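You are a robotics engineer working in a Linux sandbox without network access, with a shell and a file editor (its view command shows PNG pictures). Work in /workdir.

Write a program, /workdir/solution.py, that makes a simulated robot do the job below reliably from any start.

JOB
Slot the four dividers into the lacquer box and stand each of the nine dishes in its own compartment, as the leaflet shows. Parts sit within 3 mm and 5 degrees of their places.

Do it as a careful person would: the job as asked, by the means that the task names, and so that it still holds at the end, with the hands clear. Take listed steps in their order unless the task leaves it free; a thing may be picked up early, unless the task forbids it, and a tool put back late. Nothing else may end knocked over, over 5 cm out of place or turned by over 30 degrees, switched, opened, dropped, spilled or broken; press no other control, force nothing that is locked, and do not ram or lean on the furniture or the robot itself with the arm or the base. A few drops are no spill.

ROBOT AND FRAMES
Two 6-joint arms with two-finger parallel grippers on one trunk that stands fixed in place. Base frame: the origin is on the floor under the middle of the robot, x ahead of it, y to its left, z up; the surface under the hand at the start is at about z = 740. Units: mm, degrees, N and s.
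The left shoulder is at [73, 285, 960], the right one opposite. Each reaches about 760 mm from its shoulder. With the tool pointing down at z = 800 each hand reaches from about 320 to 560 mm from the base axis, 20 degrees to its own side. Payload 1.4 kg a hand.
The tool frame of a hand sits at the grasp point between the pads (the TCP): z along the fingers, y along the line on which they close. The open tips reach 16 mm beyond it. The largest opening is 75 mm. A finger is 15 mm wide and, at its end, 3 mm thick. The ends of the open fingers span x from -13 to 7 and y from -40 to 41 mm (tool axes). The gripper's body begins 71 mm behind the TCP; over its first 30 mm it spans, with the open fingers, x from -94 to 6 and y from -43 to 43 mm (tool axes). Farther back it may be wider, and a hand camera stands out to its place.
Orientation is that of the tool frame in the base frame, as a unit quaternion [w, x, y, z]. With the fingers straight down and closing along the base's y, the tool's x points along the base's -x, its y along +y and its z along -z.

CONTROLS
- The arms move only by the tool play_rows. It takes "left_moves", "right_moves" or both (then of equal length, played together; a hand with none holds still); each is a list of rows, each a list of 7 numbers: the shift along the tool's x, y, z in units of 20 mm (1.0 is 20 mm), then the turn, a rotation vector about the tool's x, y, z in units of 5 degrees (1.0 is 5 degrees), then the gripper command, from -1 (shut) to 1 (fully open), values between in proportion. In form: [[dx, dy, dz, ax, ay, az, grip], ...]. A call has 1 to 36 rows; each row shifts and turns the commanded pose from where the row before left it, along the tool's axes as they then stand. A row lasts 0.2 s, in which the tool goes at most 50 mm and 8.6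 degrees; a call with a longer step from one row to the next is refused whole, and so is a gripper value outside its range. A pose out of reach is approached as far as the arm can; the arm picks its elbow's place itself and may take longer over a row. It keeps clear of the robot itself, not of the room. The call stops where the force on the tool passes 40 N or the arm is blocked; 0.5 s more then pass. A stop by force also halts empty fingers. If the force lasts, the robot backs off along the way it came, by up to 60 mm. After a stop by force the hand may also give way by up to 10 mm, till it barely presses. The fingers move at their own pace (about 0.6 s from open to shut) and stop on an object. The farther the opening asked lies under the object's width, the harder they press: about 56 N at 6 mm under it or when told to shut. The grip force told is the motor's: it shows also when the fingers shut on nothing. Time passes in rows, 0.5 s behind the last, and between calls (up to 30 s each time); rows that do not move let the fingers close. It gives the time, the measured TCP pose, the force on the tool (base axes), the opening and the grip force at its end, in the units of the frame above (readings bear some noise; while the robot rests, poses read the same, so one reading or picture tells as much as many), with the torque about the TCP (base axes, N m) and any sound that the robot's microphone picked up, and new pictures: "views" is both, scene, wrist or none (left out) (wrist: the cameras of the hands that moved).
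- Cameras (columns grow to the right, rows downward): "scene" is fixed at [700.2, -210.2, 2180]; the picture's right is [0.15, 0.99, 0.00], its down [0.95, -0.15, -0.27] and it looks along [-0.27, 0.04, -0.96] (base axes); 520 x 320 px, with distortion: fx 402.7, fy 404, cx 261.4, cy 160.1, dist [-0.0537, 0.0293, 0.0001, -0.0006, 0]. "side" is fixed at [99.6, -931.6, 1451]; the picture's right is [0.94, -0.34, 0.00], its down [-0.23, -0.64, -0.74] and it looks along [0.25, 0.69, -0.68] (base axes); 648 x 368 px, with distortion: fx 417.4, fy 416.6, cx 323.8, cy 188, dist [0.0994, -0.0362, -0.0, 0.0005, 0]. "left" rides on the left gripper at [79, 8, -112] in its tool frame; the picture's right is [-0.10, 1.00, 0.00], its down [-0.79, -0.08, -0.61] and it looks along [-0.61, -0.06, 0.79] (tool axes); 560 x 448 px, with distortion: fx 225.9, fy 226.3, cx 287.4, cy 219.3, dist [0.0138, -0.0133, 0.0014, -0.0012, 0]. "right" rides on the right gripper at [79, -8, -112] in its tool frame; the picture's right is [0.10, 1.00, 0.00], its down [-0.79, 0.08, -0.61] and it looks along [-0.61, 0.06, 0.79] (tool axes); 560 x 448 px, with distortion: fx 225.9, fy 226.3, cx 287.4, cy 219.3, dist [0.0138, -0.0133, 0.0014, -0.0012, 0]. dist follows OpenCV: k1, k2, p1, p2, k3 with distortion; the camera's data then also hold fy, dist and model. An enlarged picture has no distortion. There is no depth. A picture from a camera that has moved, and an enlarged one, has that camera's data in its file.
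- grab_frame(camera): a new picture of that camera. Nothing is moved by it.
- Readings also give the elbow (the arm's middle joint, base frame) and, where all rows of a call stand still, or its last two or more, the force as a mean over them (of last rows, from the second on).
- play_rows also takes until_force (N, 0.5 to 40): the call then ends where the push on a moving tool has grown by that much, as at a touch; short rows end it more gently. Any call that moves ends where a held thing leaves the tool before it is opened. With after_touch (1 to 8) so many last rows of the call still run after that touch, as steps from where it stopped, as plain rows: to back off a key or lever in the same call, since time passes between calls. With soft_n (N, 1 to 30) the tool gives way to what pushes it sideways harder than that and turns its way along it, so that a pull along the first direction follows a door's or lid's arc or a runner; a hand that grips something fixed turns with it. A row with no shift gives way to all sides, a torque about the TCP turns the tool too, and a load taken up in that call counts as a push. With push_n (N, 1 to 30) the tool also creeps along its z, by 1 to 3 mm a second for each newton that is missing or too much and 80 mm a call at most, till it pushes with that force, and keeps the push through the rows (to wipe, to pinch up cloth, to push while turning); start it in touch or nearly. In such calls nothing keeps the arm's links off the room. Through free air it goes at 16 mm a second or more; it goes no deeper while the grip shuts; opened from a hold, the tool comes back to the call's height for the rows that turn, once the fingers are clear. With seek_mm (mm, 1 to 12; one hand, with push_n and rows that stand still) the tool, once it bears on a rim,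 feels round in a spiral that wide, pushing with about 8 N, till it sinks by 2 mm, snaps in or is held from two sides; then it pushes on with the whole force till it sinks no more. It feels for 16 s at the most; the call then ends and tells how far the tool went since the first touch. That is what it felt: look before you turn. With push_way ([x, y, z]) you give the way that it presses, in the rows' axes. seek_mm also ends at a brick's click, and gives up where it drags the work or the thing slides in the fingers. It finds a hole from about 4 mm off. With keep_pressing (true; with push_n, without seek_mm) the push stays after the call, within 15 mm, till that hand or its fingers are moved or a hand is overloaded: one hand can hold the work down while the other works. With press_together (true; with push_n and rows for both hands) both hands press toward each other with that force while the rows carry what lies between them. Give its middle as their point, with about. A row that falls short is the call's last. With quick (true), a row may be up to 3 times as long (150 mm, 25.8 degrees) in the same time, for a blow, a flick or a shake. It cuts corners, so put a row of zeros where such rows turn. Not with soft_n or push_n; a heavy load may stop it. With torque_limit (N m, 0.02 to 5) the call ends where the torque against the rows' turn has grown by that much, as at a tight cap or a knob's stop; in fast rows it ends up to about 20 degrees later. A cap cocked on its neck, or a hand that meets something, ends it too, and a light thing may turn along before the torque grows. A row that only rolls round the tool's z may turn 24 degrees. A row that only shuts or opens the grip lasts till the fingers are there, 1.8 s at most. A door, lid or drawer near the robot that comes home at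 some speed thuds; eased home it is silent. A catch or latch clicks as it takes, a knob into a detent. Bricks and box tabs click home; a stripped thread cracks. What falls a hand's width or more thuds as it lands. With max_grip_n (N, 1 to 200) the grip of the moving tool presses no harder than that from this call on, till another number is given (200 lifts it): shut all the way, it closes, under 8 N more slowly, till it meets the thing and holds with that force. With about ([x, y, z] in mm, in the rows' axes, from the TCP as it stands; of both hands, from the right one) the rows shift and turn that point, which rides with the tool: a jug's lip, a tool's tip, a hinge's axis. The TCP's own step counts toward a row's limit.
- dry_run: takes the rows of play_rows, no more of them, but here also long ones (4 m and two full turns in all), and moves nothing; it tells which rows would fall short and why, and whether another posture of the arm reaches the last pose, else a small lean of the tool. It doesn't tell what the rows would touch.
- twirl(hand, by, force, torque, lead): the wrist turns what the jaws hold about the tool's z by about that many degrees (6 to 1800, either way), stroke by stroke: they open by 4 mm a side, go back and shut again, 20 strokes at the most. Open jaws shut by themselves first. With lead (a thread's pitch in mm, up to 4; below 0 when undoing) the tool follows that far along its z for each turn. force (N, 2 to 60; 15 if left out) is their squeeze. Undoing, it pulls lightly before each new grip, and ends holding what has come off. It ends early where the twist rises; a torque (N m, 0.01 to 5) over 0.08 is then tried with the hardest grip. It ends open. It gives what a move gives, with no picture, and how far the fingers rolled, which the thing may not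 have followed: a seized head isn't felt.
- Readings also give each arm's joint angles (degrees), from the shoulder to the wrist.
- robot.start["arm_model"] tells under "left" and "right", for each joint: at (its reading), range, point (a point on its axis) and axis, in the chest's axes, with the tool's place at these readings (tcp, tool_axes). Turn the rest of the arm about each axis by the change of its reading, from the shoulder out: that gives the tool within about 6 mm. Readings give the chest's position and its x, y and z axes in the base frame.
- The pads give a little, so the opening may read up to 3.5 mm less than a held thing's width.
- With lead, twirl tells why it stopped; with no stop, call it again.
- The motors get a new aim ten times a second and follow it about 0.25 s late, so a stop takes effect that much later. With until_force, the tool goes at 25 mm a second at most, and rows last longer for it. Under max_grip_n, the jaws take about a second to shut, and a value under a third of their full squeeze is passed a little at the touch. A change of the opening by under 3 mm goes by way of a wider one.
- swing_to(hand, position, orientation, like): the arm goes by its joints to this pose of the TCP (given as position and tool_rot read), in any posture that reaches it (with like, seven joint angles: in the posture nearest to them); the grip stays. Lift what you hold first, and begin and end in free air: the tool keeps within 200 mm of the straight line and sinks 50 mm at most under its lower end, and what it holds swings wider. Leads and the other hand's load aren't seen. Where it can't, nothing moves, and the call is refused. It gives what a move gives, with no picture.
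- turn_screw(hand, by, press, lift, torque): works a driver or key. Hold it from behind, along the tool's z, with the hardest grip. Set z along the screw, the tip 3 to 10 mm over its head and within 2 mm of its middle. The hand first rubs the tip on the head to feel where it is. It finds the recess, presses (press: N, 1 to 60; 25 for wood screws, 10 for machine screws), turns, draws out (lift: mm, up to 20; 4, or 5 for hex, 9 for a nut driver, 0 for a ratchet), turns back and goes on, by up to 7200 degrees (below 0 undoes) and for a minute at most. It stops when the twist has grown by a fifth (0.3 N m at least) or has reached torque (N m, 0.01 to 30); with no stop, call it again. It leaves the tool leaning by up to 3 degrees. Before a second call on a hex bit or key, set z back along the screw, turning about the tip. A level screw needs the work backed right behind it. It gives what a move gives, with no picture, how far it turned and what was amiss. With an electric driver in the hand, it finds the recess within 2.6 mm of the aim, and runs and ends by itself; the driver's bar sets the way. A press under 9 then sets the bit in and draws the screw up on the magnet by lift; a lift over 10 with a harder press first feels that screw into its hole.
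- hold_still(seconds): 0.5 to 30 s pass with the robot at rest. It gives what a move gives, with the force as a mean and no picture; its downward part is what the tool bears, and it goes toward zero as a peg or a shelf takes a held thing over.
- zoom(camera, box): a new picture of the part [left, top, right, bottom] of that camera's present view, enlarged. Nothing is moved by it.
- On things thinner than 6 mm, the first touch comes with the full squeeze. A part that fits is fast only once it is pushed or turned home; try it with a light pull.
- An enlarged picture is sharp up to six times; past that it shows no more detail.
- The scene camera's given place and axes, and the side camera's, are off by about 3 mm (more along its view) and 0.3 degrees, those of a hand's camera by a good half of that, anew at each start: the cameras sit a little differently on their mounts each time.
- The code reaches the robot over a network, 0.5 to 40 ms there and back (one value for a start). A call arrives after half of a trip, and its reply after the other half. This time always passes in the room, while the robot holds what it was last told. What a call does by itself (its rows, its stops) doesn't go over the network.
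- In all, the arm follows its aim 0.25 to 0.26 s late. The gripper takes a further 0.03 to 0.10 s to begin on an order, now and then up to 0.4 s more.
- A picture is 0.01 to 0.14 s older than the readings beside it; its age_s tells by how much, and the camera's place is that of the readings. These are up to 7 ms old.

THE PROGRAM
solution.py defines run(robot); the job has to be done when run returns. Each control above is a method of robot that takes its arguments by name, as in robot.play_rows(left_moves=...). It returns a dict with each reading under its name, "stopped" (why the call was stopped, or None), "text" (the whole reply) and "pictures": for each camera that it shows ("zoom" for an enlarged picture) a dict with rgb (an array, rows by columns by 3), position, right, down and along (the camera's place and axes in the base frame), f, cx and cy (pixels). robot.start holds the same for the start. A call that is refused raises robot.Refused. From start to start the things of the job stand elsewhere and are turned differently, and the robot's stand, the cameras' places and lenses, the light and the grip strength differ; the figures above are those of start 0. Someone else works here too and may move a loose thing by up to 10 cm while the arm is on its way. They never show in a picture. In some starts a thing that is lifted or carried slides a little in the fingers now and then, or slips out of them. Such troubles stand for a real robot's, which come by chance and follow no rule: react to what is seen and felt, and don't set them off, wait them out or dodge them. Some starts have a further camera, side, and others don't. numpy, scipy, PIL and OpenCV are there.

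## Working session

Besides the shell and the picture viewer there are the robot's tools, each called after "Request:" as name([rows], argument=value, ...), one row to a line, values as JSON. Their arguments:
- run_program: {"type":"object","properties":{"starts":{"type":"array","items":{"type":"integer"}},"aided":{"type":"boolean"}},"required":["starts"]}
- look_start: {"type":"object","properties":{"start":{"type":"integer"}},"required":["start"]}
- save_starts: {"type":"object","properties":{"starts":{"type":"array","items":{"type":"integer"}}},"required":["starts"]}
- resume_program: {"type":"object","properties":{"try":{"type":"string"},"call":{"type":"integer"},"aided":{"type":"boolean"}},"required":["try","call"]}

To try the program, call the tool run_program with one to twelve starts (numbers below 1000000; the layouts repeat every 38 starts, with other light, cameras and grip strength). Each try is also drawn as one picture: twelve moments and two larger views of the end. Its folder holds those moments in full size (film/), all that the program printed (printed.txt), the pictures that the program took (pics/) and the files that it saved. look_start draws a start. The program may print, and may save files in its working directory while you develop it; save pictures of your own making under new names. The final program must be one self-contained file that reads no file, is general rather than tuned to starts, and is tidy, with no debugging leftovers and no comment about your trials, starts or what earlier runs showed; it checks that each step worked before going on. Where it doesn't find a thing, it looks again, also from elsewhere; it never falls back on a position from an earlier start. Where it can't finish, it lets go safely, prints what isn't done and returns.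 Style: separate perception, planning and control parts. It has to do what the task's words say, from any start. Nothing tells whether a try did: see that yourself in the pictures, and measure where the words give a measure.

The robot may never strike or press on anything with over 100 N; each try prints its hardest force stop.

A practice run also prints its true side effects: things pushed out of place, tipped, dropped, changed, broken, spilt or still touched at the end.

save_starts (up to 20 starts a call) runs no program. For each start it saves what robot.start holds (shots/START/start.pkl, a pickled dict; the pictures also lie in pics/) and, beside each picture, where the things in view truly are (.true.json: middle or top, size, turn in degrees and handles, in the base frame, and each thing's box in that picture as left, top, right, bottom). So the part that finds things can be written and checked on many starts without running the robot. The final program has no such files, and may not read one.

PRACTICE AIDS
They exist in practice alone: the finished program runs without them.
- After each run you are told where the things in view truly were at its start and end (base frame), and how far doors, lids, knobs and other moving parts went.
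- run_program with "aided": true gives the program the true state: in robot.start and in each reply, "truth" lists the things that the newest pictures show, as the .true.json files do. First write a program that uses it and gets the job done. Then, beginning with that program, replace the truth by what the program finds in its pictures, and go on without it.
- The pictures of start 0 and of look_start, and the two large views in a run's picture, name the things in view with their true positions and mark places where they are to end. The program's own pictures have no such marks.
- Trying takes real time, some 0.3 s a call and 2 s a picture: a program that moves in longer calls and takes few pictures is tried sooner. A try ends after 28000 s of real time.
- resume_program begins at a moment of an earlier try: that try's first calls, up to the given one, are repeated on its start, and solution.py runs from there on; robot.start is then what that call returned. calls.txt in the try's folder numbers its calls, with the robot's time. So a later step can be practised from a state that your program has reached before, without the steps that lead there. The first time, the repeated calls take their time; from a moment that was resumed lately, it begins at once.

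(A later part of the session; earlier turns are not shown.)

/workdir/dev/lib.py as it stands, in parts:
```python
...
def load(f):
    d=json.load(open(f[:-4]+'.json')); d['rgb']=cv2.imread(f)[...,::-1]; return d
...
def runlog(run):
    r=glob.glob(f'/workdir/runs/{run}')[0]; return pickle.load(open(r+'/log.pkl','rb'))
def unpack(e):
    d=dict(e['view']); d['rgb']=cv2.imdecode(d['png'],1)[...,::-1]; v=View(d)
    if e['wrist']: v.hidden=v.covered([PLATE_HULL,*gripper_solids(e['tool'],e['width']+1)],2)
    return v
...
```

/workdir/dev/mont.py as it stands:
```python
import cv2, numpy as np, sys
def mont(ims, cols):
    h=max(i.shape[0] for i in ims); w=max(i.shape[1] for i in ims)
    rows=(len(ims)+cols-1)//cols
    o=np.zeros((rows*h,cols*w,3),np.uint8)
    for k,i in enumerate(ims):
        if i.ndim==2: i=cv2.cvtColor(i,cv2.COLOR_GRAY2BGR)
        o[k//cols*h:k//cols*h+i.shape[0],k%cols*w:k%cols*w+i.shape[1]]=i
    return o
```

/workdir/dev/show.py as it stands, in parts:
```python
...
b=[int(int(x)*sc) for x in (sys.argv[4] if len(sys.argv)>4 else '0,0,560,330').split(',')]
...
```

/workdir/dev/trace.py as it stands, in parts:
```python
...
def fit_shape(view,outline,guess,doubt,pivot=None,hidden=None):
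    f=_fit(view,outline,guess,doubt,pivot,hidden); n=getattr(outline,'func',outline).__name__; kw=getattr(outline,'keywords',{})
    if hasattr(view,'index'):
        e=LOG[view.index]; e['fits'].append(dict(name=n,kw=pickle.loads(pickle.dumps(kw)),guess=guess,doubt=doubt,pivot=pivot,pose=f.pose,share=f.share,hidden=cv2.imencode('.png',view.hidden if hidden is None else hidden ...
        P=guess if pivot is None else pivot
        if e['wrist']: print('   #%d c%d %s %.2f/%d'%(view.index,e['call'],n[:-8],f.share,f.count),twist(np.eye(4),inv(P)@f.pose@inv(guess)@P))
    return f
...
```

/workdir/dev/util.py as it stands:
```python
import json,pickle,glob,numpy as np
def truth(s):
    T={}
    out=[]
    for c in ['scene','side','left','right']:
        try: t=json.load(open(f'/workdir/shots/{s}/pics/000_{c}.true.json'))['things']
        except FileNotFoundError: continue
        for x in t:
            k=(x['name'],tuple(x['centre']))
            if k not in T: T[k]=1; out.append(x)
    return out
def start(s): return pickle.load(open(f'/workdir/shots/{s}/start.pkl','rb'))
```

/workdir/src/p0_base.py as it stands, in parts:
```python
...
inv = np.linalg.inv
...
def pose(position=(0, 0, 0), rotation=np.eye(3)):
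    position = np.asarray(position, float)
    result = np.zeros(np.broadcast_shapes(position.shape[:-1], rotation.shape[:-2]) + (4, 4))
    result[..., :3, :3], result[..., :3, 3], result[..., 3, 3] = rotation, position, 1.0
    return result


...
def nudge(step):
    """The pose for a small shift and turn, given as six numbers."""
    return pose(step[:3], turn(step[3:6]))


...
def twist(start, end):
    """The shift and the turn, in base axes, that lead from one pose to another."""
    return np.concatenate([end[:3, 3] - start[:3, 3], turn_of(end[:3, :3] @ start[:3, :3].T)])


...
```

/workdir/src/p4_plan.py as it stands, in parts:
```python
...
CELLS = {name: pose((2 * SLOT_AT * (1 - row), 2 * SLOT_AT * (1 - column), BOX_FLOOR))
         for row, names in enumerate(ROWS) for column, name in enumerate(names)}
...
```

```bash
cd /workdir/dev; for s in 57 83; do f=/workdir/runs/034_start$s/printed.txt; n=$(grep -n "FETCH_DISH fish" $f | head -1 | cut -d: -f1); sed -n "$((n-1)),$((n+42))p" $f | grep -v -E "^Setback|      step" | cut -c1-130; echo; done; cat show.py; sed -n 1,200p ../src/p1_edges.py
```

```text
 PLAN spin 0 right lean 15 cost 7.4 firm 1 yaw -19 at [ 0.  0. 26.] via None
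FETCH_DISH fish cake c285
   #90 c287 dish 0.64/152 [12.   -2.67  1.58  0.33  0.66  0.01]
   #91 c290 dish 0.61/154 [ 3.18  3.72  0.11  0.01 -0.08  0.01]
   #92 c295 dish 0.50/156 [ 2.71 -1.47  0.4   0.38 -0.14 -0.02]
   #93 c300 dish 0.55/155 [-0.12  2.1   0.54  0.18  0.98  0.01]
   grip 0 -> 45.6
DELIVER_DISH fish cake c304
   #94 c306 dish 0.49/155 [-0.22  0.31 -4.59  0.01 -0.24  0.  ]
TROUBLE c306 the hand's camera does not show the fish cake dish where it was [397.  44. 831.] 45.1
   #95 c307 dish 0.50/159 [ 4.54 -0.05  4.33 -0.09 18.39  0.  ]
   #95 c307 box 0.88/280 [-2.29  1.66 -1.77  0.08 -0.27  0.28]
   #96 c310 dish 0.53/160 [ 0.   -0.   -0.26 -0.    0.1   0.  ]
   #96 c310 box 0.90/262 [ 0.27  0.79 -0.42 -0.03 -0.02  0.24]
   #97 c315 dish 0.49/160 [ 0.02 -0.   -0.59 -0.    0.    0.  ]
TROUBLE c315 the hand's camera does not show the fish cake dish where it was [401.  47. 790.] 45.1
SURVEY #98 c329 box [399.68 -35.19] 0.0 bars 0 + 4 dishes 8 placed 3 leaflet True |egg [ 0.1 -0.9] |blac[-0.8  1.1] |kelp[ 0.2 -0.
DELIVER_DISH fish cake c329
   #99 c332 dish 0.54/158 [ 0.27 -0.1  -1.9  -0.06 -1.89  0.  ]
   #99 c332 box 0.91/422 [-1.15  0.56 -2.75 -0.93 -0.21  0.08]
   #100 c335 dish 0.46/158 [ 0.02 -0.    0.11  0.    0.09 -0.  ]
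TROUBLE c335 the hand's camera does not show the fish cake dish where it was [402.  45. 793.] 45.1

 PLAN spin 0 right lean 20 cost 7.6 firm 1 yaw 0 at [ 0.  0. 26.] via None
FETCH_DISH fish cake c282
   #84 c284 dish 0.50/155 [13.98 -1.35  3.24 -0.16 -0.18  0.  ]
   #85 c287 dish 0.51/156 [ 2.48 -2.22  0.22  0.55 -0.54  0.01]
   grip 0 -> 47.4
DELIVER_DISH fish cake c289
   #86 c291 dish 0.51/156 [ 0.07 -0.05  3.73 -0.06  3.16 -0.  ]
   #86 c291 box 0.94/271 [-1.7   0.16 -1.59  0.07 -0.4   0.35]
   #87 c298 dish 0.38/95 [-0.05 -0.   -1.4   0.   -0.02 -0.  ]
TROUBLE c298 the hand's camera does not show the fish cake dish where it was [415.  79. 788.] 47.2
SURVEY #88 c312 box [418.83  -0.08] 2.2 bars 0 + 4 dishes 8 placed 3 leaflet True |blac[ 0.5 -0.4] |kelp[-0.  -0.7] |egg [1.5 0.5]
DELIVER_DISH fish cake c312
   #89 c315 dish 0.44/156 [ 0.12  0.18  1.2  -0.02  4.07  0.  ]
TROUBLE c315 the hand's camera does not show the fish cake dish where it was [413.  77. 830.] 42.2
   #90 c316 dish 0.49/156 [17.47  0.13 -5.33  0.02 -5.19  0.  ]
TROUBLE c316 the hand's camera does not show the fish cake dish where it was [413.  77. 830.] 42.2
SURVEY #91 c330 box [418.83  -0.08] 2.2 bars 0 + 4 dishes 8 placed 3 leaflet True |blac[ 0.5 -0.4] |kelp[-0.  -0.7] |egg [1.4 0.5]
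DELIVER_DISH fish cake c330
   #92 c333 dish 0.33/155 [-0.15  0.12  1.82 -0.01  2.64  0.  ]
TROUBLE c333 the hand's camera does not show the fish cake dish where it was [414.  76. 829.] 42.2
   #93 c334 dish 0.46/156 [18.13  0.01 -6.9  -0.06 -6.06 -0.  ]
TROUBLE c334 the hand's camera does not show the fish cake dish where it was [414.  76. 829.] 42.2
SURVEY #94 c348 box [418.83  -0.07] 2.2 bars 0 + 4 dishes 8 placed 3 leaflet True |blac[ 0.5 -0.4] |kelp[-0.  -0.7] |egg [1.4 0.5]
PUT_ASIDE
   !! 355 {} stopped in row 8 (right hand): the held thing left the tool; the commanded pose is now the measured one
TROUBLE c355 the right arm was stopped: stopped in row 8 (right hand): the held thing left the tool; the commande [ 434. -361.  77

# show.py run idx,idx,... [scale] [x0,y0,x1,y1] [nomarks]
from lib import *
L=runlog(sys.argv[1]); sc=float(sys.argv[3]) if len(sys.argv)>3 else 1
b=[int(int(x)*sc) for x in (sys.argv[4] if len(sys.argv)>4 else '0,0,560,330').split(',')]
ims=[]
for i in map(int,sys.argv[2].split(',')):
    im=np.ascontiguousarray(shown(L[i],sc,len(sys.argv)<6)[b[1]:b[3],b[0]:b[2]]); cv2.putText(im,str(i),(3,15),0,.5,(255,255,255)); ims.append(im)
cv2.imwrite('/workdir/dev/a.png',mont(ims,max(1,min(len(ims),1700//ims[0].shape[1]))))
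# ======================================================================================================
# Perception: pictures, and shapes fitted to their edges
# ======================================================================================================

class View:
    """A picture with its camera. The pose is the given one until a better one is put in its place."""

    def __init__(self, picture):
        self.rgb = picture["rgb"].astype(np.float32)
        self.smooth = cv2.GaussianBlur(self.rgb, (0, 0), 0.7)
        self.size = np.array(self.rgb.shape[1::-1])
        left, _, right = np.linalg.svd(np.column_stack([picture["right"], picture["down"], picture["along"]]))
        self.pose = self.given = pose(picture["position"], left @ right)
        self.focal = np.array([picture["f"], picture.get("fy", picture["f"])])
        self.centre = np.array([picture["cx"], picture["cy"]])
        self.distortion = np.asarray(picture.get("dist", np.zeros(5)), float)
        self.hidden = np.zeros(self.rgb.shape[:2], np.uint8)

    def project(self, points):
        local = (np.asarray(points, float) - self.pose[:3, 3]) @ self.pose[:3, :3]
        x, y = np.moveaxis(local[..., :2] / np.maximum(local[..., 2:], 0.5), -1, 0)
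        k1, k2, p1, p2, k3 = self.distortion
        r2 = x * x + y * y
        gain = 1 + r2 * (k1 + r2 * (k2 + r2 * k3))
        bent = np.stack([x * gain + 2 * p1 * x * y + p2 * (r2 + 2 * x * x),
                         y * gain + 2 * p2 * x * y + p1 * (r2 + 2 * y * y)], -1)
        return np.where((r2 < 3)[..., None], bent, np.stack([x, y], -1)) * self.focal + self.centre

    def on_plane(self, pixels, height):
        """Where the rays through these pixels meet a level plane."""
        flat = (np.asarray(pixels, float).reshape(-1, 1, 2) - self.centre) / self.focal
        flat = cv2.undistortPoints(flat, np.eye(3), self.distortion).reshape(-1, 2)
        rays = np.column_stack([flat, np.ones(len(flat))]) @ self.pose[:3, :3].T
        return self.pose[:3, 3] + rays * ((height - self.pose[2, 3]) / rays[:, 2:])

    def shows(self, pixels, hidden=None):
        inside = ((pixels >= 2) & (pixels <= self.size - 3)).all(-1)
        column, row = np.moveaxis(np.clip(np.rint(pixels), 0, self.size - 1).astype(int), -1, 0)
        return inside & ((self.hidden if hidden is None else hidden)[row, column] == 0)

    def colours(self, pixels, image=None):
        return cv2.remap(self.smooth if image is None else image, pixels.astype(np.float32), None,
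                         cv2.INTER_LINEAR, borderMode=cv2.BORDER_REPLICATE)

    def covered(self, solids, margin=3):
        """The part of the picture that these convex solids cover."""
        mask = np.zeros_like(self.hidden)
        for corners in solids:
            ahead = corners[(corners - self.pose[:3, 3]) @ self.pose[:3, 2] > 8]
            if len(ahead) > 2:
                outline = cv2.convexHull(np.rint(self.project(ahead)).astype(np.int32))
                cv2.fillConvexPoly(mask, outline, 1)
                cv2.polylines(mask, [outline], True, 1, 2 * margin)
        return mask


# An edge sample is four vectors: its place, the edge's direction, the side toward which the colour measure
# grows, and that measure as weights on red, green and blue. ANY_CHANGE takes every change of colour.
REDNESS, BLUENESS, WOODINESS = np.array([1.0, -1.0, 0.0]), np.array([-0.6, 0.0, 1.0]), np.array([0.7, 0.0, -0.7])
LIGHTNESS, GLOW, ANY_CHANGE = np.array([0.0, 1.0, 0.0]), np.array([1.0, 0.0, 0.0]), np.zeros(3)


def edge_samples(places, along, toward, measure):
    return np.stack(np.broadcast_arrays(np.asarray(places, float), along, toward, measure), 1)


def edge_line(start, end, toward, measure, spacing=3.0):
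    start, end = np.array(start, float), np.array(end, float)
    count = max(2, int(round(np.linalg.norm(end - start) / spacing)) + 1)
    return edge_samples(np.linspace(start, end, count), unit(end - start), toward, measure)


def moved_edges(frame, edges):
    result = edges.copy()
    result[:, :3] = edges[:, :3] @ frame[:3, :3].T
    result[:, 0] += frame[:3, 3]
    return result


@dataclass
class Fit:
    pose: np.ndarray
    share: float        # of the edge samples in view, the part that lies on an edge of the picture
    count: int          # edge samples in view

    def holds(self, share, count=20):
        return self.share >= share and self.count >= count


def edge_candidates(view, pixels, normals, measures, reach, hidden, keep=5):
    """Offsets along each normal at which the picture has an edge of the right kind, and a weight for each."""
    steps = np.arange(-np.ceil(reach) - 1.5, np.ceil(reach) + 1.6, 0.5)
    across = pixels[:, None] + steps[:, None] * normals[:, None]
    beside = normals[:, None, ::-1] * [1, -1]
    profile = sum(view.colours(across + k * beside) for k in (-1, 0, 1)) / 3
    slope = profile[:, 4:] - profile[:, :-4]
    strength = np.where(measures.any(1)[:, None], np.einsum("nsc,nc->ns", slope, measures),
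                        0.7 * np.linalg.norm(slope, axis=2))
    before, here, after = strength[:, :-2], strength[:, 1:-1], strength[:, 2:]
    peaks = np.where((here >= before) & (here > after) & view.shows(across[:, 3:-3], hidden), here, 0)
    offsets = steps[3:-3] + 0.25 * (before - after) / np.minimum(before - 2 * here + after, -1e-6) * (peaks > 0)
    best = np.argsort(-peaks, axis=1)[:, :keep]
    peaks = np.maximum(np.take_along_axis(peaks, best, 1) - 3, 0)
    return np.take_along_axis(offsets, best, 1), peaks / (peaks + 8)


def anneal(starts, jacobian, offsets, weights, so_far, widths):
    """Pull each start onto the candidates by soft assignment; give the best step and each sample's support.

    Steps are in units of the guess's uncertainty, so the prior on the whole step is a unit normal.
    """
    steps = starts
    trust = min(1.0, 80 / len(jacobian))
    pairs = (jacobian[:, :, None] * jacobian[:, None]).reshape(len(jacobian), -1)
    for width in widths:
        near = weights * np.exp(-0.5 * ((offsets - (steps @ jacobian.T)[..., None]) / width) ** 2)
        near *= trust / width ** 2 / (near.sum(-1, keepdims=True) + 0.15)
        normal = (near.sum(-1) @ pairs).reshape(-1, 6, 6) + np.eye(6)
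        steps = np.linalg.solve(normal, ((near * offsets).sum(-1) @ jacobian - so_far)[..., None])[..., 0]
    support = (weights * np.exp(-0.5 * ((offsets - (steps @ jacobian.T)[..., None]) / (1.5 * widths[-1])) ** 2)).max(-1)
    best = np.argmax(2 * trust * support.sum(1) - 0.5 * ((steps + so_far) ** 2).sum(1))
    return steps[best], support[best]


def fit_shape(view, outline, guess, doubt, pivot=None, hidden=None):
    """Move a shape from its guessed pose onto the picture's edges.

    outline(eye) gives the shape's edge samples as seen from eye, both in the shape's frame. doubt tells how far
    the guess may be off, as a shift and a turn along the axes of pivot (the shape's own frame by default).
    """
    pivot = guess if pivot is None else pivot
    doubt, rest = np.asarray(doubt, float), inv(pivot) @ guess
    scatter = np.random.default_rng(0).normal(size=(48, 6)) * np.linspace(0, 1.6, 48)[:, None] ** 0.5
    state, result = np.zeros(6), Fit(guess, 0.0, 0)

    def placed(amounts):
        return pivot @ nudge(amounts * doubt) @ rest

    for spread in (1.0, 0.2, 0.0):
        frame = placed(state)
        edges = outline(apply(inv(frame), view.pose[:3, 3]))
        edges = edges[view.shows(view.project(apply(frame, edges[:, 0])), hidden)]
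        if len(edges) < 6:
            return Fit(guess, 0.0, len(edges))
        places, along, toward, measures = edges.transpose(1, 0, 2)
        pixels = view.project(apply(frame, places))
        normals = unit(view.project(apply(frame, places + 0.1 * along)) - pixels)[:, ::-1] * [1, -1]
        normals *= np.sign(((view.project(apply(frame, places + 0.1 * toward)) - pixels) * normals).sum(1))[:, None]
        jacobian = np.stack([((view.project(apply(placed(state + 0.01 * axis), places)) - pixels) * normals).sum(1)
                             for axis in np.eye(6)], 1) / 0.01
        unsure = spread * np.percentile(np.linalg.norm(jacobian, axis=1), 90)
        offsets, weights = edge_candidates(view, pixels, normals, measures, min(3 + 3 * unsure, 70), hidden)
        widths = np.geomspace(1 + 0.6 * unsure, 0.6 + 0.06 * unsure, 8 if spread else 4)
        step, support = anneal(scatter[:48 if spread else 1] * spread, jacobian, offsets, weights, state, widths)
        state = state + step
        result = Fit(placed(state), float(np.mean(support > 0.2)), len(edges))
    return result


def best_fit(view, outline, guesses, doubt):
    return max((fit_shape(view, outline, guess, doubt) for guess in guesses),
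               key=lambda fit: fit.share, default=Fit(np.eye(4), 0.0, 0))
```

```bash
cd /workdir/dev; python3 show.py 034_start57 90,91,93,94 2 150,60,420,290; cp a.png b.png; python3 show.py 034_start83 84,85,86 2 150,60,420,290; python3 -c "
import cv2,numpy as np
a=cv2.imread('a.png');b=cv2.imread('b.png');cv2.imwrite('a.png',np.vstack([b[:460],a]))"; sed -n '/^def dish_outline/,/^def /p' ../src/p2_shapes.py
```

```text
def dish_outline(eye, sunk=False):
    """Both edges of a dish's rim, as far as the food leaves them free, and its silhouette unless it is sunk in the box."""
    outward, aside = circle(72), np.hypot(*eye[:2]) + 1
    along, ahead = np.cross(Z, outward), outward @ eye
    steepness, behind = (eye[2] - DISH_RIM) / aside, -ahead / aside

    def arc(radius, height, shown):
        return edge_samples(outward * radius + Z * height, along, outward - Z, ANY_CHANGE)[shown]

    lip = DISH_RIM + np.clip(1 - steepness, 0, 0.9)     # it is rounded, so its outline lies higher when seen from the side
    edges = [arc(DISH_RADIUS, lip, behind < max(0.6 * steepness, -0.2)),
             arc(DISH_MOUTH, DISH_RIM, (behind < 0.4 * steepness - 0.1) & (steepness > 0))]
    (hip_radius, hip_height), (foot_radius, foot_height) = DISH_HIP, DISH_FOOT
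    if not sunk:
        foot = outward * foot_radius + Z * foot_height
        past_hip = (foot + (eye - foot) * hip_height / max(eye[2], hip_height))[:, :2]
        from_below = behind < -0.6 * steepness - 0.3
        edges += [arc(*DISH_HIP, (ahead > DISH_RADIUS + 0.2 * abs(eye[2])) | from_below),
                  arc(*DISH_FOOT, (np.linalg.norm(past_hip, axis=1) > hip_radius + 1) & (behind < -0.3) | from_below)]
    if abs(steepness) < 1.7:
        for side in (-1, 1):
            flank = turn(Z * side * np.degrees(np.arccos(DISH_RADIUS / aside))) @ unit(eye * [1, 1, 0])
            top, hip = flank * DISH_RADIUS + Z * DISH_RIM, flank * hip_radius + Z * hip_height
            edges.append(edge_line(top, (top + hip) / 2 if sunk else hip, flank, ANY_CHANGE, 2.2)[1:])
    return np.concatenate(edges)


def leaflet_outline(eye):
```

View /workdir/dev/a.png

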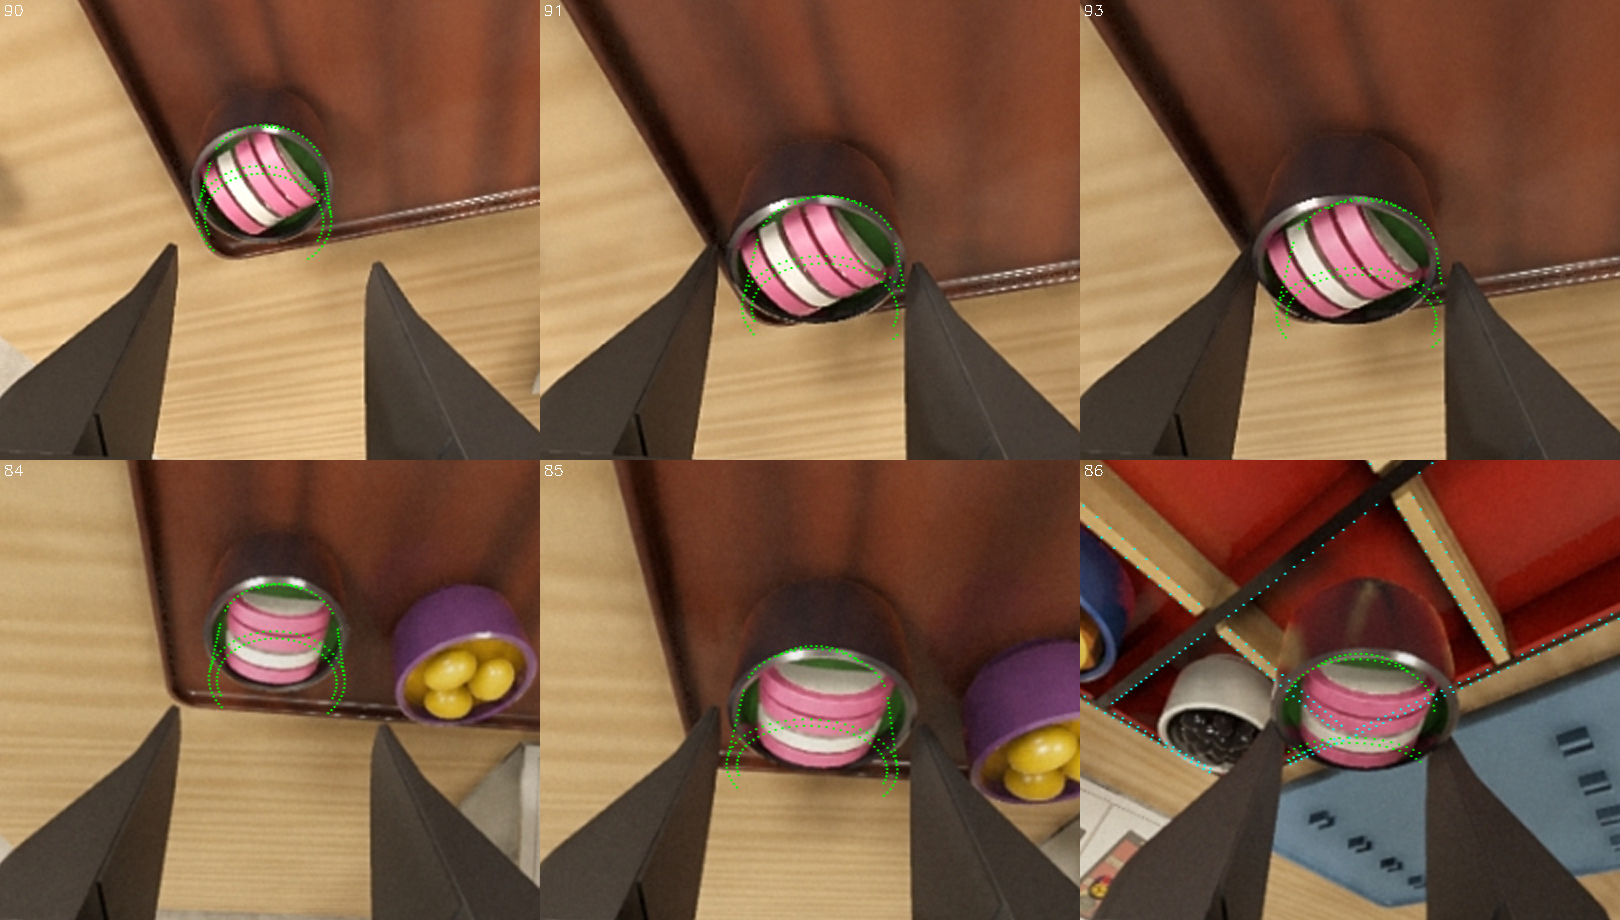

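```bash
cd /workdir/dev; cat > t59.py <<'E'
# collect the logged dish fits of hand cameras
from lib import *
import re
out=[]
for r in sorted(glob.glob('/workdir/runs/034*')+glob.glob('/workdir/runs/028*')+glob.glob('/workdir/runs/027*')):
    L=runlog(r[14:]); name=None; seen=set()
    for l in open(r+'/printed.txt'):
        m=re.match(r'(FETCH|DELIVER)_DISH (.*) c\d+',l)
        if m: name=m[2]; phase=m[1]; k=0
        m=re.match(r'   #(\d+) c\d+ dish',l)
        if m and int(m[1]) not in seen:
            i=int(m[1]); seen.add(i); e=L[i]
            for f in e['fits']:
                if f['name']=='dish_outline' and 'guess' in f: out.append(dict(run=r[14:],i=i,name=name,phase=phase,k=k,fit=f,e={a:e[a] for a in('view','wrist','tool','width')} if f['share']<.85 or name=='fish cake' else None))
            k+=1
pickle.dump(out,open('cache/dishfits.pkl','wb'))
for n in CELLS:
    for ph in('FETCH','DELIVER'):
        s=np.array([o['fit']['share'] for o in out if o['name']==n and o['phase']==ph]); print(n,ph,len(s),np.percentile(s,(0,2,10,25,50)),end=' | ')
    print()
E
python3 t59.py; cat > t60.py <<'E'
from lib import *
O=pickle.load(open('cache/dishfits.pkl','rb'))
for o in O:
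    f=o['fit']
    if o['e'] and o['phase']=='FETCH' and o['k']==0 and f['share']<.85:
        v=unpack(o['e']); h=cv2.imdecode(f['hidden'],0); ol=partial(dish_outline,**f['kw']); d=np.array(f['doubt'],float); P=f['pivot']
        fits=[fit_shape(v,ol,P@nudge(s*d)@inv(P)@f['guess'],d*[.4,.4,1,1,1,1],P,h) for s in np.array([(x,y,0,0,0,0) for x,y in((0,0),(1,0),(-1,0),(0,1),(0,-1))])]
        b=max(fits,key=lambda f:f.share)
        print(o['run'],o['i'],o['name'],'%.2f'%f['share'],twist(np.eye(4),inv(P)@f['pose']@inv(f['guess'])@P)[:3],np.array([x.share for x in fits]),twist(np.eye(4),inv(P)@b.pose@inv(f['guess'])@P)[:3])
E
python3 t60.py
```

```text
black bean FETCH 96 [0.09 0.82 0.89 0.95 0.99] | black bean DELIVER 177 [0.48 0.8  0.84 0.89 0.94] | 
egg roll FETCH 96 [0.76 0.8  0.87 0.93 0.96] | egg roll DELIVER 158 [0.65 0.75 0.85 0.91 0.95] | 
kelp roll FETCH 68 [0.78 0.83 0.89 0.96 0.98] | kelp roll DELIVER 122 [0.7  0.77 0.84 0.93 0.97] | 
fish cake FETCH 146 [0.37 0.46 0.58 0.74 0.84] | fish cake DELIVER 153 [0.33 0.39 0.54 0.77 0.85] | 
prawn FETCH 70 [0.74 0.83 0.93 0.96 0.98] | prawn DELIVER 122 [0.86 0.88 0.91 0.93 0.95] | 
chestnut FETCH 356 [0.   0.28 0.45 0.87 0.98] | chestnut DELIVER 122 [0.67 0.76 0.86 0.9  0.92] | 
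lotus root FETCH 80 [0.2  0.73 0.82 0.89 0.93] | lotus root DELIVER 140 [0.71 0.77 0.84 0.89 0.92] | 
salmon roe FETCH 63 [0.83 0.86 0.9  0.95 0.97] | salmon roe DELIVER 116 [0.78 0.82 0.89 0.92 0.95] | 
carrot FETCH 59 [0.19 0.75 0.89 0.97 0.99] | carrot DELIVER 121 [0.77 0.8  0.93 0.96 0.98] | 
027_start45 99 egg roll 0.84 [ 1.41 -7.93 -6.25] [0.57 0.57 0.83 0.4  0.84] [ 1.41 -7.93 -6.24]
027_start45 110 egg roll 0.80 [3.63 2.13 2.18] [0.88 0.76 0.86 0.88 0.69] [1.29 1.75 3.24]
027_start45 135 fish cake 0.77 [-2.85 -5.39 -2.06] [0.76 0.57 0.74 0.4  0.77] [-2.51 -5.33 -2.56]
027_start50 77 egg roll 0.76 [6.62 0.28 0.73] [0.68 0.73 0.62 0.63 0.71] [ 3.54 -1.67  1.57]
027_start50 100 kelp roll 0.78 [-1.39  0.04  0.16] [0.75 0.75 0.76 0.74 0.77] [-1.17 -0.02  0.12]
027_start50 111 fish cake 0.84 [ 0.88 -4.31  0.48] [0.85 0.86 0.84 0.54 0.85] [ 1.19 -4.3   0.31]
027_start50 117 fish cake 0.69 [1.12 0.61 0.45] [0.71 0.74 0.65 0.72 0.71] [1.45 0.63 0.18]
027_start50 134 chestnut 0.71 [-0.96 -1.75 -2.41] [0.7  0.67 0.76 0.6  0.7 ] [-1.7  -1.71 -2.58]
027_start53 73 egg roll 0.85 [ 1.47  0.25 -2.79] [0.76 0.76 0.74 0.76 0.83] [ 0.11 -1.35 -2.31]
027_start53 96 fish cake 0.78 [ 1.77 -6.21 -2.62] [0.75 0.8  0.79 0.43 0.78] [ 3.49 -5.56 -5.04]
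027_start53 109 fish cake 0.42 [ 0.49 -2.49  0.11] [0.41 0.4  0.39 0.31 0.41] [ 0.31 -2.52  0.  ]
027_start53 113 fish cake 0.80 [2.06 2.29 1.18] [0.79 0.8  0.8  0.79 0.79] [2.2  2.2  1.03]
027_start53 129 chestnut 0.00 [ 0.  0. -0.] [0. 0. 0. 0. 0.] [ 0.  0. -0.]
027_start53 149 chestnut 0.12 [ 1.29 -7.37  0.07] [0.09 0.11 0.   0.17 0.05] [3.15 6.4  1.22]
027_start53 169 chestnut 0.00 [ 0.  0. -0.] [0. 0. 0. 0. 0.] [ 0.  0. -0.]
027_start53 189 chestnut 0.00 [-0.  0.  0.] [0. 0. 0. 0. 0.] [-0.  0.  0.]
027_start53 230 chestnut 0.00 [0. 0. 0.] [0. 0. 0. 0. 0.] [0. 0. 0.]
027_start73 74 egg roll 0.85 [ 0.96 -0.36 -6.99] [0.83 0.54 0.85 0.83 0.84] [ 0.82 -0.37 -6.74]
027_start73 90 fish cake 0.84 [-2.32 -0.33 -4.52] [0.83 0.84 0.84 0.83 0.84] [-2.44 -0.34 -4.36]
027_start73 114 lotus root 0.78 [-4.43 -3.67 -4.16] [0.76 0.71 0.79 0.69 0.78] [-4.62 -3.74 -3.71]
028_start48 92 fish cake 0.70 [-1.37 -7.02  3.8 ] [0.7  0.7  0.71 0.27 0.7 ] [-1.63 -7.    4.07]
028_start52 79 fish cake 0.72 [-3.49  0.15  1.1 ] [0.71 0.72 0.72 0.72 0.72] [-3.31  0.15  0.88]
028_start53 77 fish cake 0.73 [ 4.19 -5.66 -4.36] [0.76 0.76 0.7  0.37 0.7 ] [ 4.73 -5.47 -5.11]
028_start53 89 chestnut 0.84 [-4.69 -2.79 -5.63] [0.9  0.75 0.83 0.9  0.86] [-4.42 -2.7  -6.9 ]
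028_start58 95 fish cake 0.75 [-1.06 -0.79  2.55] [0.75 0.74 0.75 0.73 0.75] [-1.54 -0.87  3.79]
028_start59 61 black bean 0.09 [-0.24 -1.1  -1.07] [0.1  0.1  0.11 0.09 0.1 ] [-2.33 -2.09  0.31]
028_start59 83 fish cake 0.76 [-2.   -5.41  1.69] [0.78 0.79 0.79 0.41 0.77] [-2.25 -5.38  2.02]
028_start59 108 lotus root 0.72 [ 9.63 -3.   -1.39] [0.58 0.74 0.42 0.35 0.73] [ 8.06 -3.58  1.42]
028_start59 114 salmon roe 0.83 [-3.83  2.04  1.72] [0.84 0.82 0.83 0.83 0.81] [-3.81  2.01  1.72]
028_start61 84 fish cake 0.78 [-2.5  -3.1  -4.96] [0.78 0.79 0.78 0.52 0.8 ] [-2.34 -3.13 -5.11]
028_start61 103 lotus root 0.82 [-7.26 -0.7  -2.66] [0.86 0.48 0.81 0.85 0.74] [-3.4  -0.23 -7.34]
028_start65 81 fish cake 0.84 [-1.84 -2.08  2.46] [0.83 0.84 0.83 0.79 0.83] [-1.72 -2.06  2.22]
028_start67 84 fish cake 0.74 [ 5.51 -1.33 -5.5 ] [0.76 0.75 0.67 0.71 0.76] [ 5.48 -1.33 -5.43]
028_start69 75 fish cake 0.83 [ 2.51 -0.13 -6.42] [0.82 0.82 0.82 0.83 0.82] [ 2.48 -0.12 -6.37]
028_start69 94 lotus root 0.82 [ 1.46  0.5  -7.21] [0.86 0.83 0.85 0.86 0.85] [ 1.54  0.51 -7.5 ]
028_start72 192 fish cake 0.76 [-0.61  1.38 -0.62] [0.76 0.81 0.78 0.75 0.76] [ 0.88  1.34 -0.05]
034_start49 101 chestnut 0.38 [ 3.86 -3.97 -1.18] [0.36 0.34 0.29 0.36 0.37] [ 3.53 -4.01 -0.6 ]
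034_start51 68 egg roll 0.79 [ 2.38  2.01 -5.88] [0.77 0.62 0.79 0.79 0.78] [ 2.24  1.99 -5.53]
034_start57 90 fish cake 0.64 [12.   -2.67  1.58] [0.83 0.84 0.83 0.59 0.83] [-1.05 -4.34 -0.11]
034_start57 109 fish cake 0.44 [ 2.4   3.31 -0.63] [0.45 0.42 0.44 0.47 0.46] [ 1.74  3.51 -0.18]
034_start63 89 fish cake 0.78 [ 1.02 -1.71 -2.92] [0.76 0.79 0.76 0.69 0.76] [ 1.44 -1.66 -3.31]
034_start63 121 carrot 0.19 [-3.08 11.67 -1.55] [0.17 0.16 0.15 0.24 0.24] [ -1.75 -12.59  -0.21]
034_start64 78 fish cake 0.81 [ 6.08 -2.42 -4.73] [0.76 0.82 0.73 0.66 0.76] [ 6.13 -2.42 -4.77]
034_start64 103 lotus root 0.20 [-3.34 -0.51  0.7 ] [0.19 0.15 0.23 0.16 0.15] [-3.78 -0.6   1.5 ]
034_start72 78 fish cake 0.85 [ 7.15 -5.46 -2.13] [0.86 0.85 0.66 0.58 0.85] [ 6.7  -5.44 -1.89]
034_start72 84 fish cake 0.46 [8.33 0.87 6.64] [0.41 0.34 0.43 0.39 0.38] [-4.6   0.37 -5.16]
034_start72 90 fish cake 0.59 [-4.91  1.81 -9.02] [0.45 0.38 0.6  0.43 0.4 ] [-5.18  1.79 -8.87]
034_start72 97 fish cake 0.84 [10.73 -0.83 -3.16] [0.8  0.8  0.79 0.63 0.8 ] [ 9.9  -0.84 -2.62]
034_start72 149 fish cake 0.48 [-0.3   0.37 -5.07] [0.51 0.44 0.53 0.37 0.5 ] [-0.9   0.42 -4.92]
034_start72 153 fish cake 0.37 [ 0.48 -1.4  -2.75] [0.39 0.35 0.39 0.39 0.37] [ 0.62 -1.37 -2.69]
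034_start72 179 fish cake 0.48 [7.03 1.55 3.77] [0.52 0.5  0.37 0.49 0.35] [4.27 0.69 4.63]
034_start72 183 fish cake 0.83 [ 4.81 -0.52 -8.61] [0.81 0.83 0.77 0.77 0.81] [ 5.1  -0.51 -8.79]
034_start74 93 fish cake 0.84 [ 2.19 -0.02 -0.97] [0.86 0.87 0.83 0.85 0.86] [ 2.68  0.   -1.26]
034_start74 111 lotus root 0.81 [ 2.93 -3.37 -4.33] [0.82 0.81 0.66 0.78 0.82] [ 2.86 -3.41 -4.19]
034_start75 77 fish cake 0.82 [-1.74 -2.2  -0.29] [0.84 0.86 0.82 0.57 0.83] [-1.42 -2.11 -0.74]
034_start83 64 egg roll 0.84 [-0.5  -6.93 -5.52] [0.83 0.84 0.84 0.41 0.83] [ 0.06 -6.89 -5.86]
034_start83 84 fish cake 0.50 [13.98 -1.35  3.24] [0.77 0.52 0.76 0.76 0.77] [-2.12 -3.05 -2.73]
034_start83 98 fish cake 0.78 [-4.4   4.82  1.72] [0.75 0.57 0.74 0.74 0.58] [-2.53  2.54 -0.42]
034_start83 101 fish cake 0.58 [-11.5   -4.66   2.81] [0.51 0.33 0.6  0.44 0.49] [-11.43  -4.6    2.54]
034_start83 117 fish cake 0.57 [ 8.18 -0.14  5.42] [0.5  0.56 0.71 0.49 0.66] [-4.6  -1.16 -5.2 ]
034_start83 125 fish cake 0.69 [ 5.64  3.5  -2.62] [0.54 0.65 0.56 0.65 0.54] [ 3.71  3.62 -1.75]
034_start83 133 fish cake 0.65 [ 1.26 -0.17  0.78] [0.65 0.63 0.63 0.66 0.65] [ 0.94 -0.15  1.04]
034_start83 168 fish cake 0.62 [-1.45 -0.27 -1.84] [0.62 0.64 0.69 0.62 0.64] [-7.24 -1.37  3.38]Traceback (most recent call last):
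  File "/workdir/dev/t60.py", line 7, in <module>
    fits=[fit_shape(v,ol,P@nudge(s*d)@inv(P)@f['guess'],d*[.4,.4,1,1,1,1],P,h) for s in np.array([(x,y,0,0,0,0) for x,y in((0,0),(1,0),(-1,0),(0,1),(0,-1))])]
                         ~^~~~~~~~~~~
ValueError: matmul: Input operand 0 does not have enough dimensions (has 0, gufunc core with signature (n?,k),(k,m?)->(n?,m?) requires 1)
```

```bash
cd /workdir/dev; python3 show.py 034_start72 78,79,80,84,90,153 2.5 190,80,400,260; cp a.png b.png;  python3 show.py 034_start72 78,84,153 2.5 190,80,400,260 no; python3 -c "
import cv2,numpy as np
a=cv2.imread('a.png');b=cv2.imread('b.png');cv2.imwrite('a.png',np.vstack([b,a]))"; grep -E "^   #(7[89]|8[0-9]|9[0-9]) " /workdir/runs/034_start72/printed.txt
```

```text
   #78 c256 dish 0.85/159 [ 7.15 -5.46 -2.13 -0.36  1.32 -0.  ]
   #79 c258 dish 0.91/158 [ 2.56  0.5  -3.92 -0.25  0.96 -0.  ]
   #80 c260 dish 0.89/159 [ 1.47  1.01  1.7   0.28  0.14 -0.02]
   #84 c293 dish 0.46/159 [ 8.33  0.87  6.64 -0.02  0.36 -0.  ]
   #88 c321 dish 0.88/160 [ 8.21  0.5  -2.87 -0.53  1.93  0.01]
   #89 c323 dish 0.93/160 [ 1.4  -2.37 -2.17 -0.04  0.42 -0.  ]
   #90 c325 dish 0.59/159 [-4.91  1.81 -9.02 -0.32  0.28  0.01]
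   #91 c328 dish 0.62/123 [ 0.02 -0.63  2.06  0.58 -0.11 -0.02]
   #92 c333 dish 0.60/123 [ 6.39 -1.86  2.27  0.41 -0.47 -0.02]
   #93 c338 dish 0.86/122 [ 6.44  2.29 -2.43 -0.32 -1.11  0.01]
   #97 c366 dish 0.84/129 [10.73 -0.83 -3.16 -0.39  0.9   0.01]
   #98 c369 dish 0.91/152 [ 0.   -1.36  0.37 -0.45 -0.2  -0.02]
   #99 c372 dish 0.85/155 [ 1.34  1.21 -2.15 -0.22 -0.91 -0.05]
```

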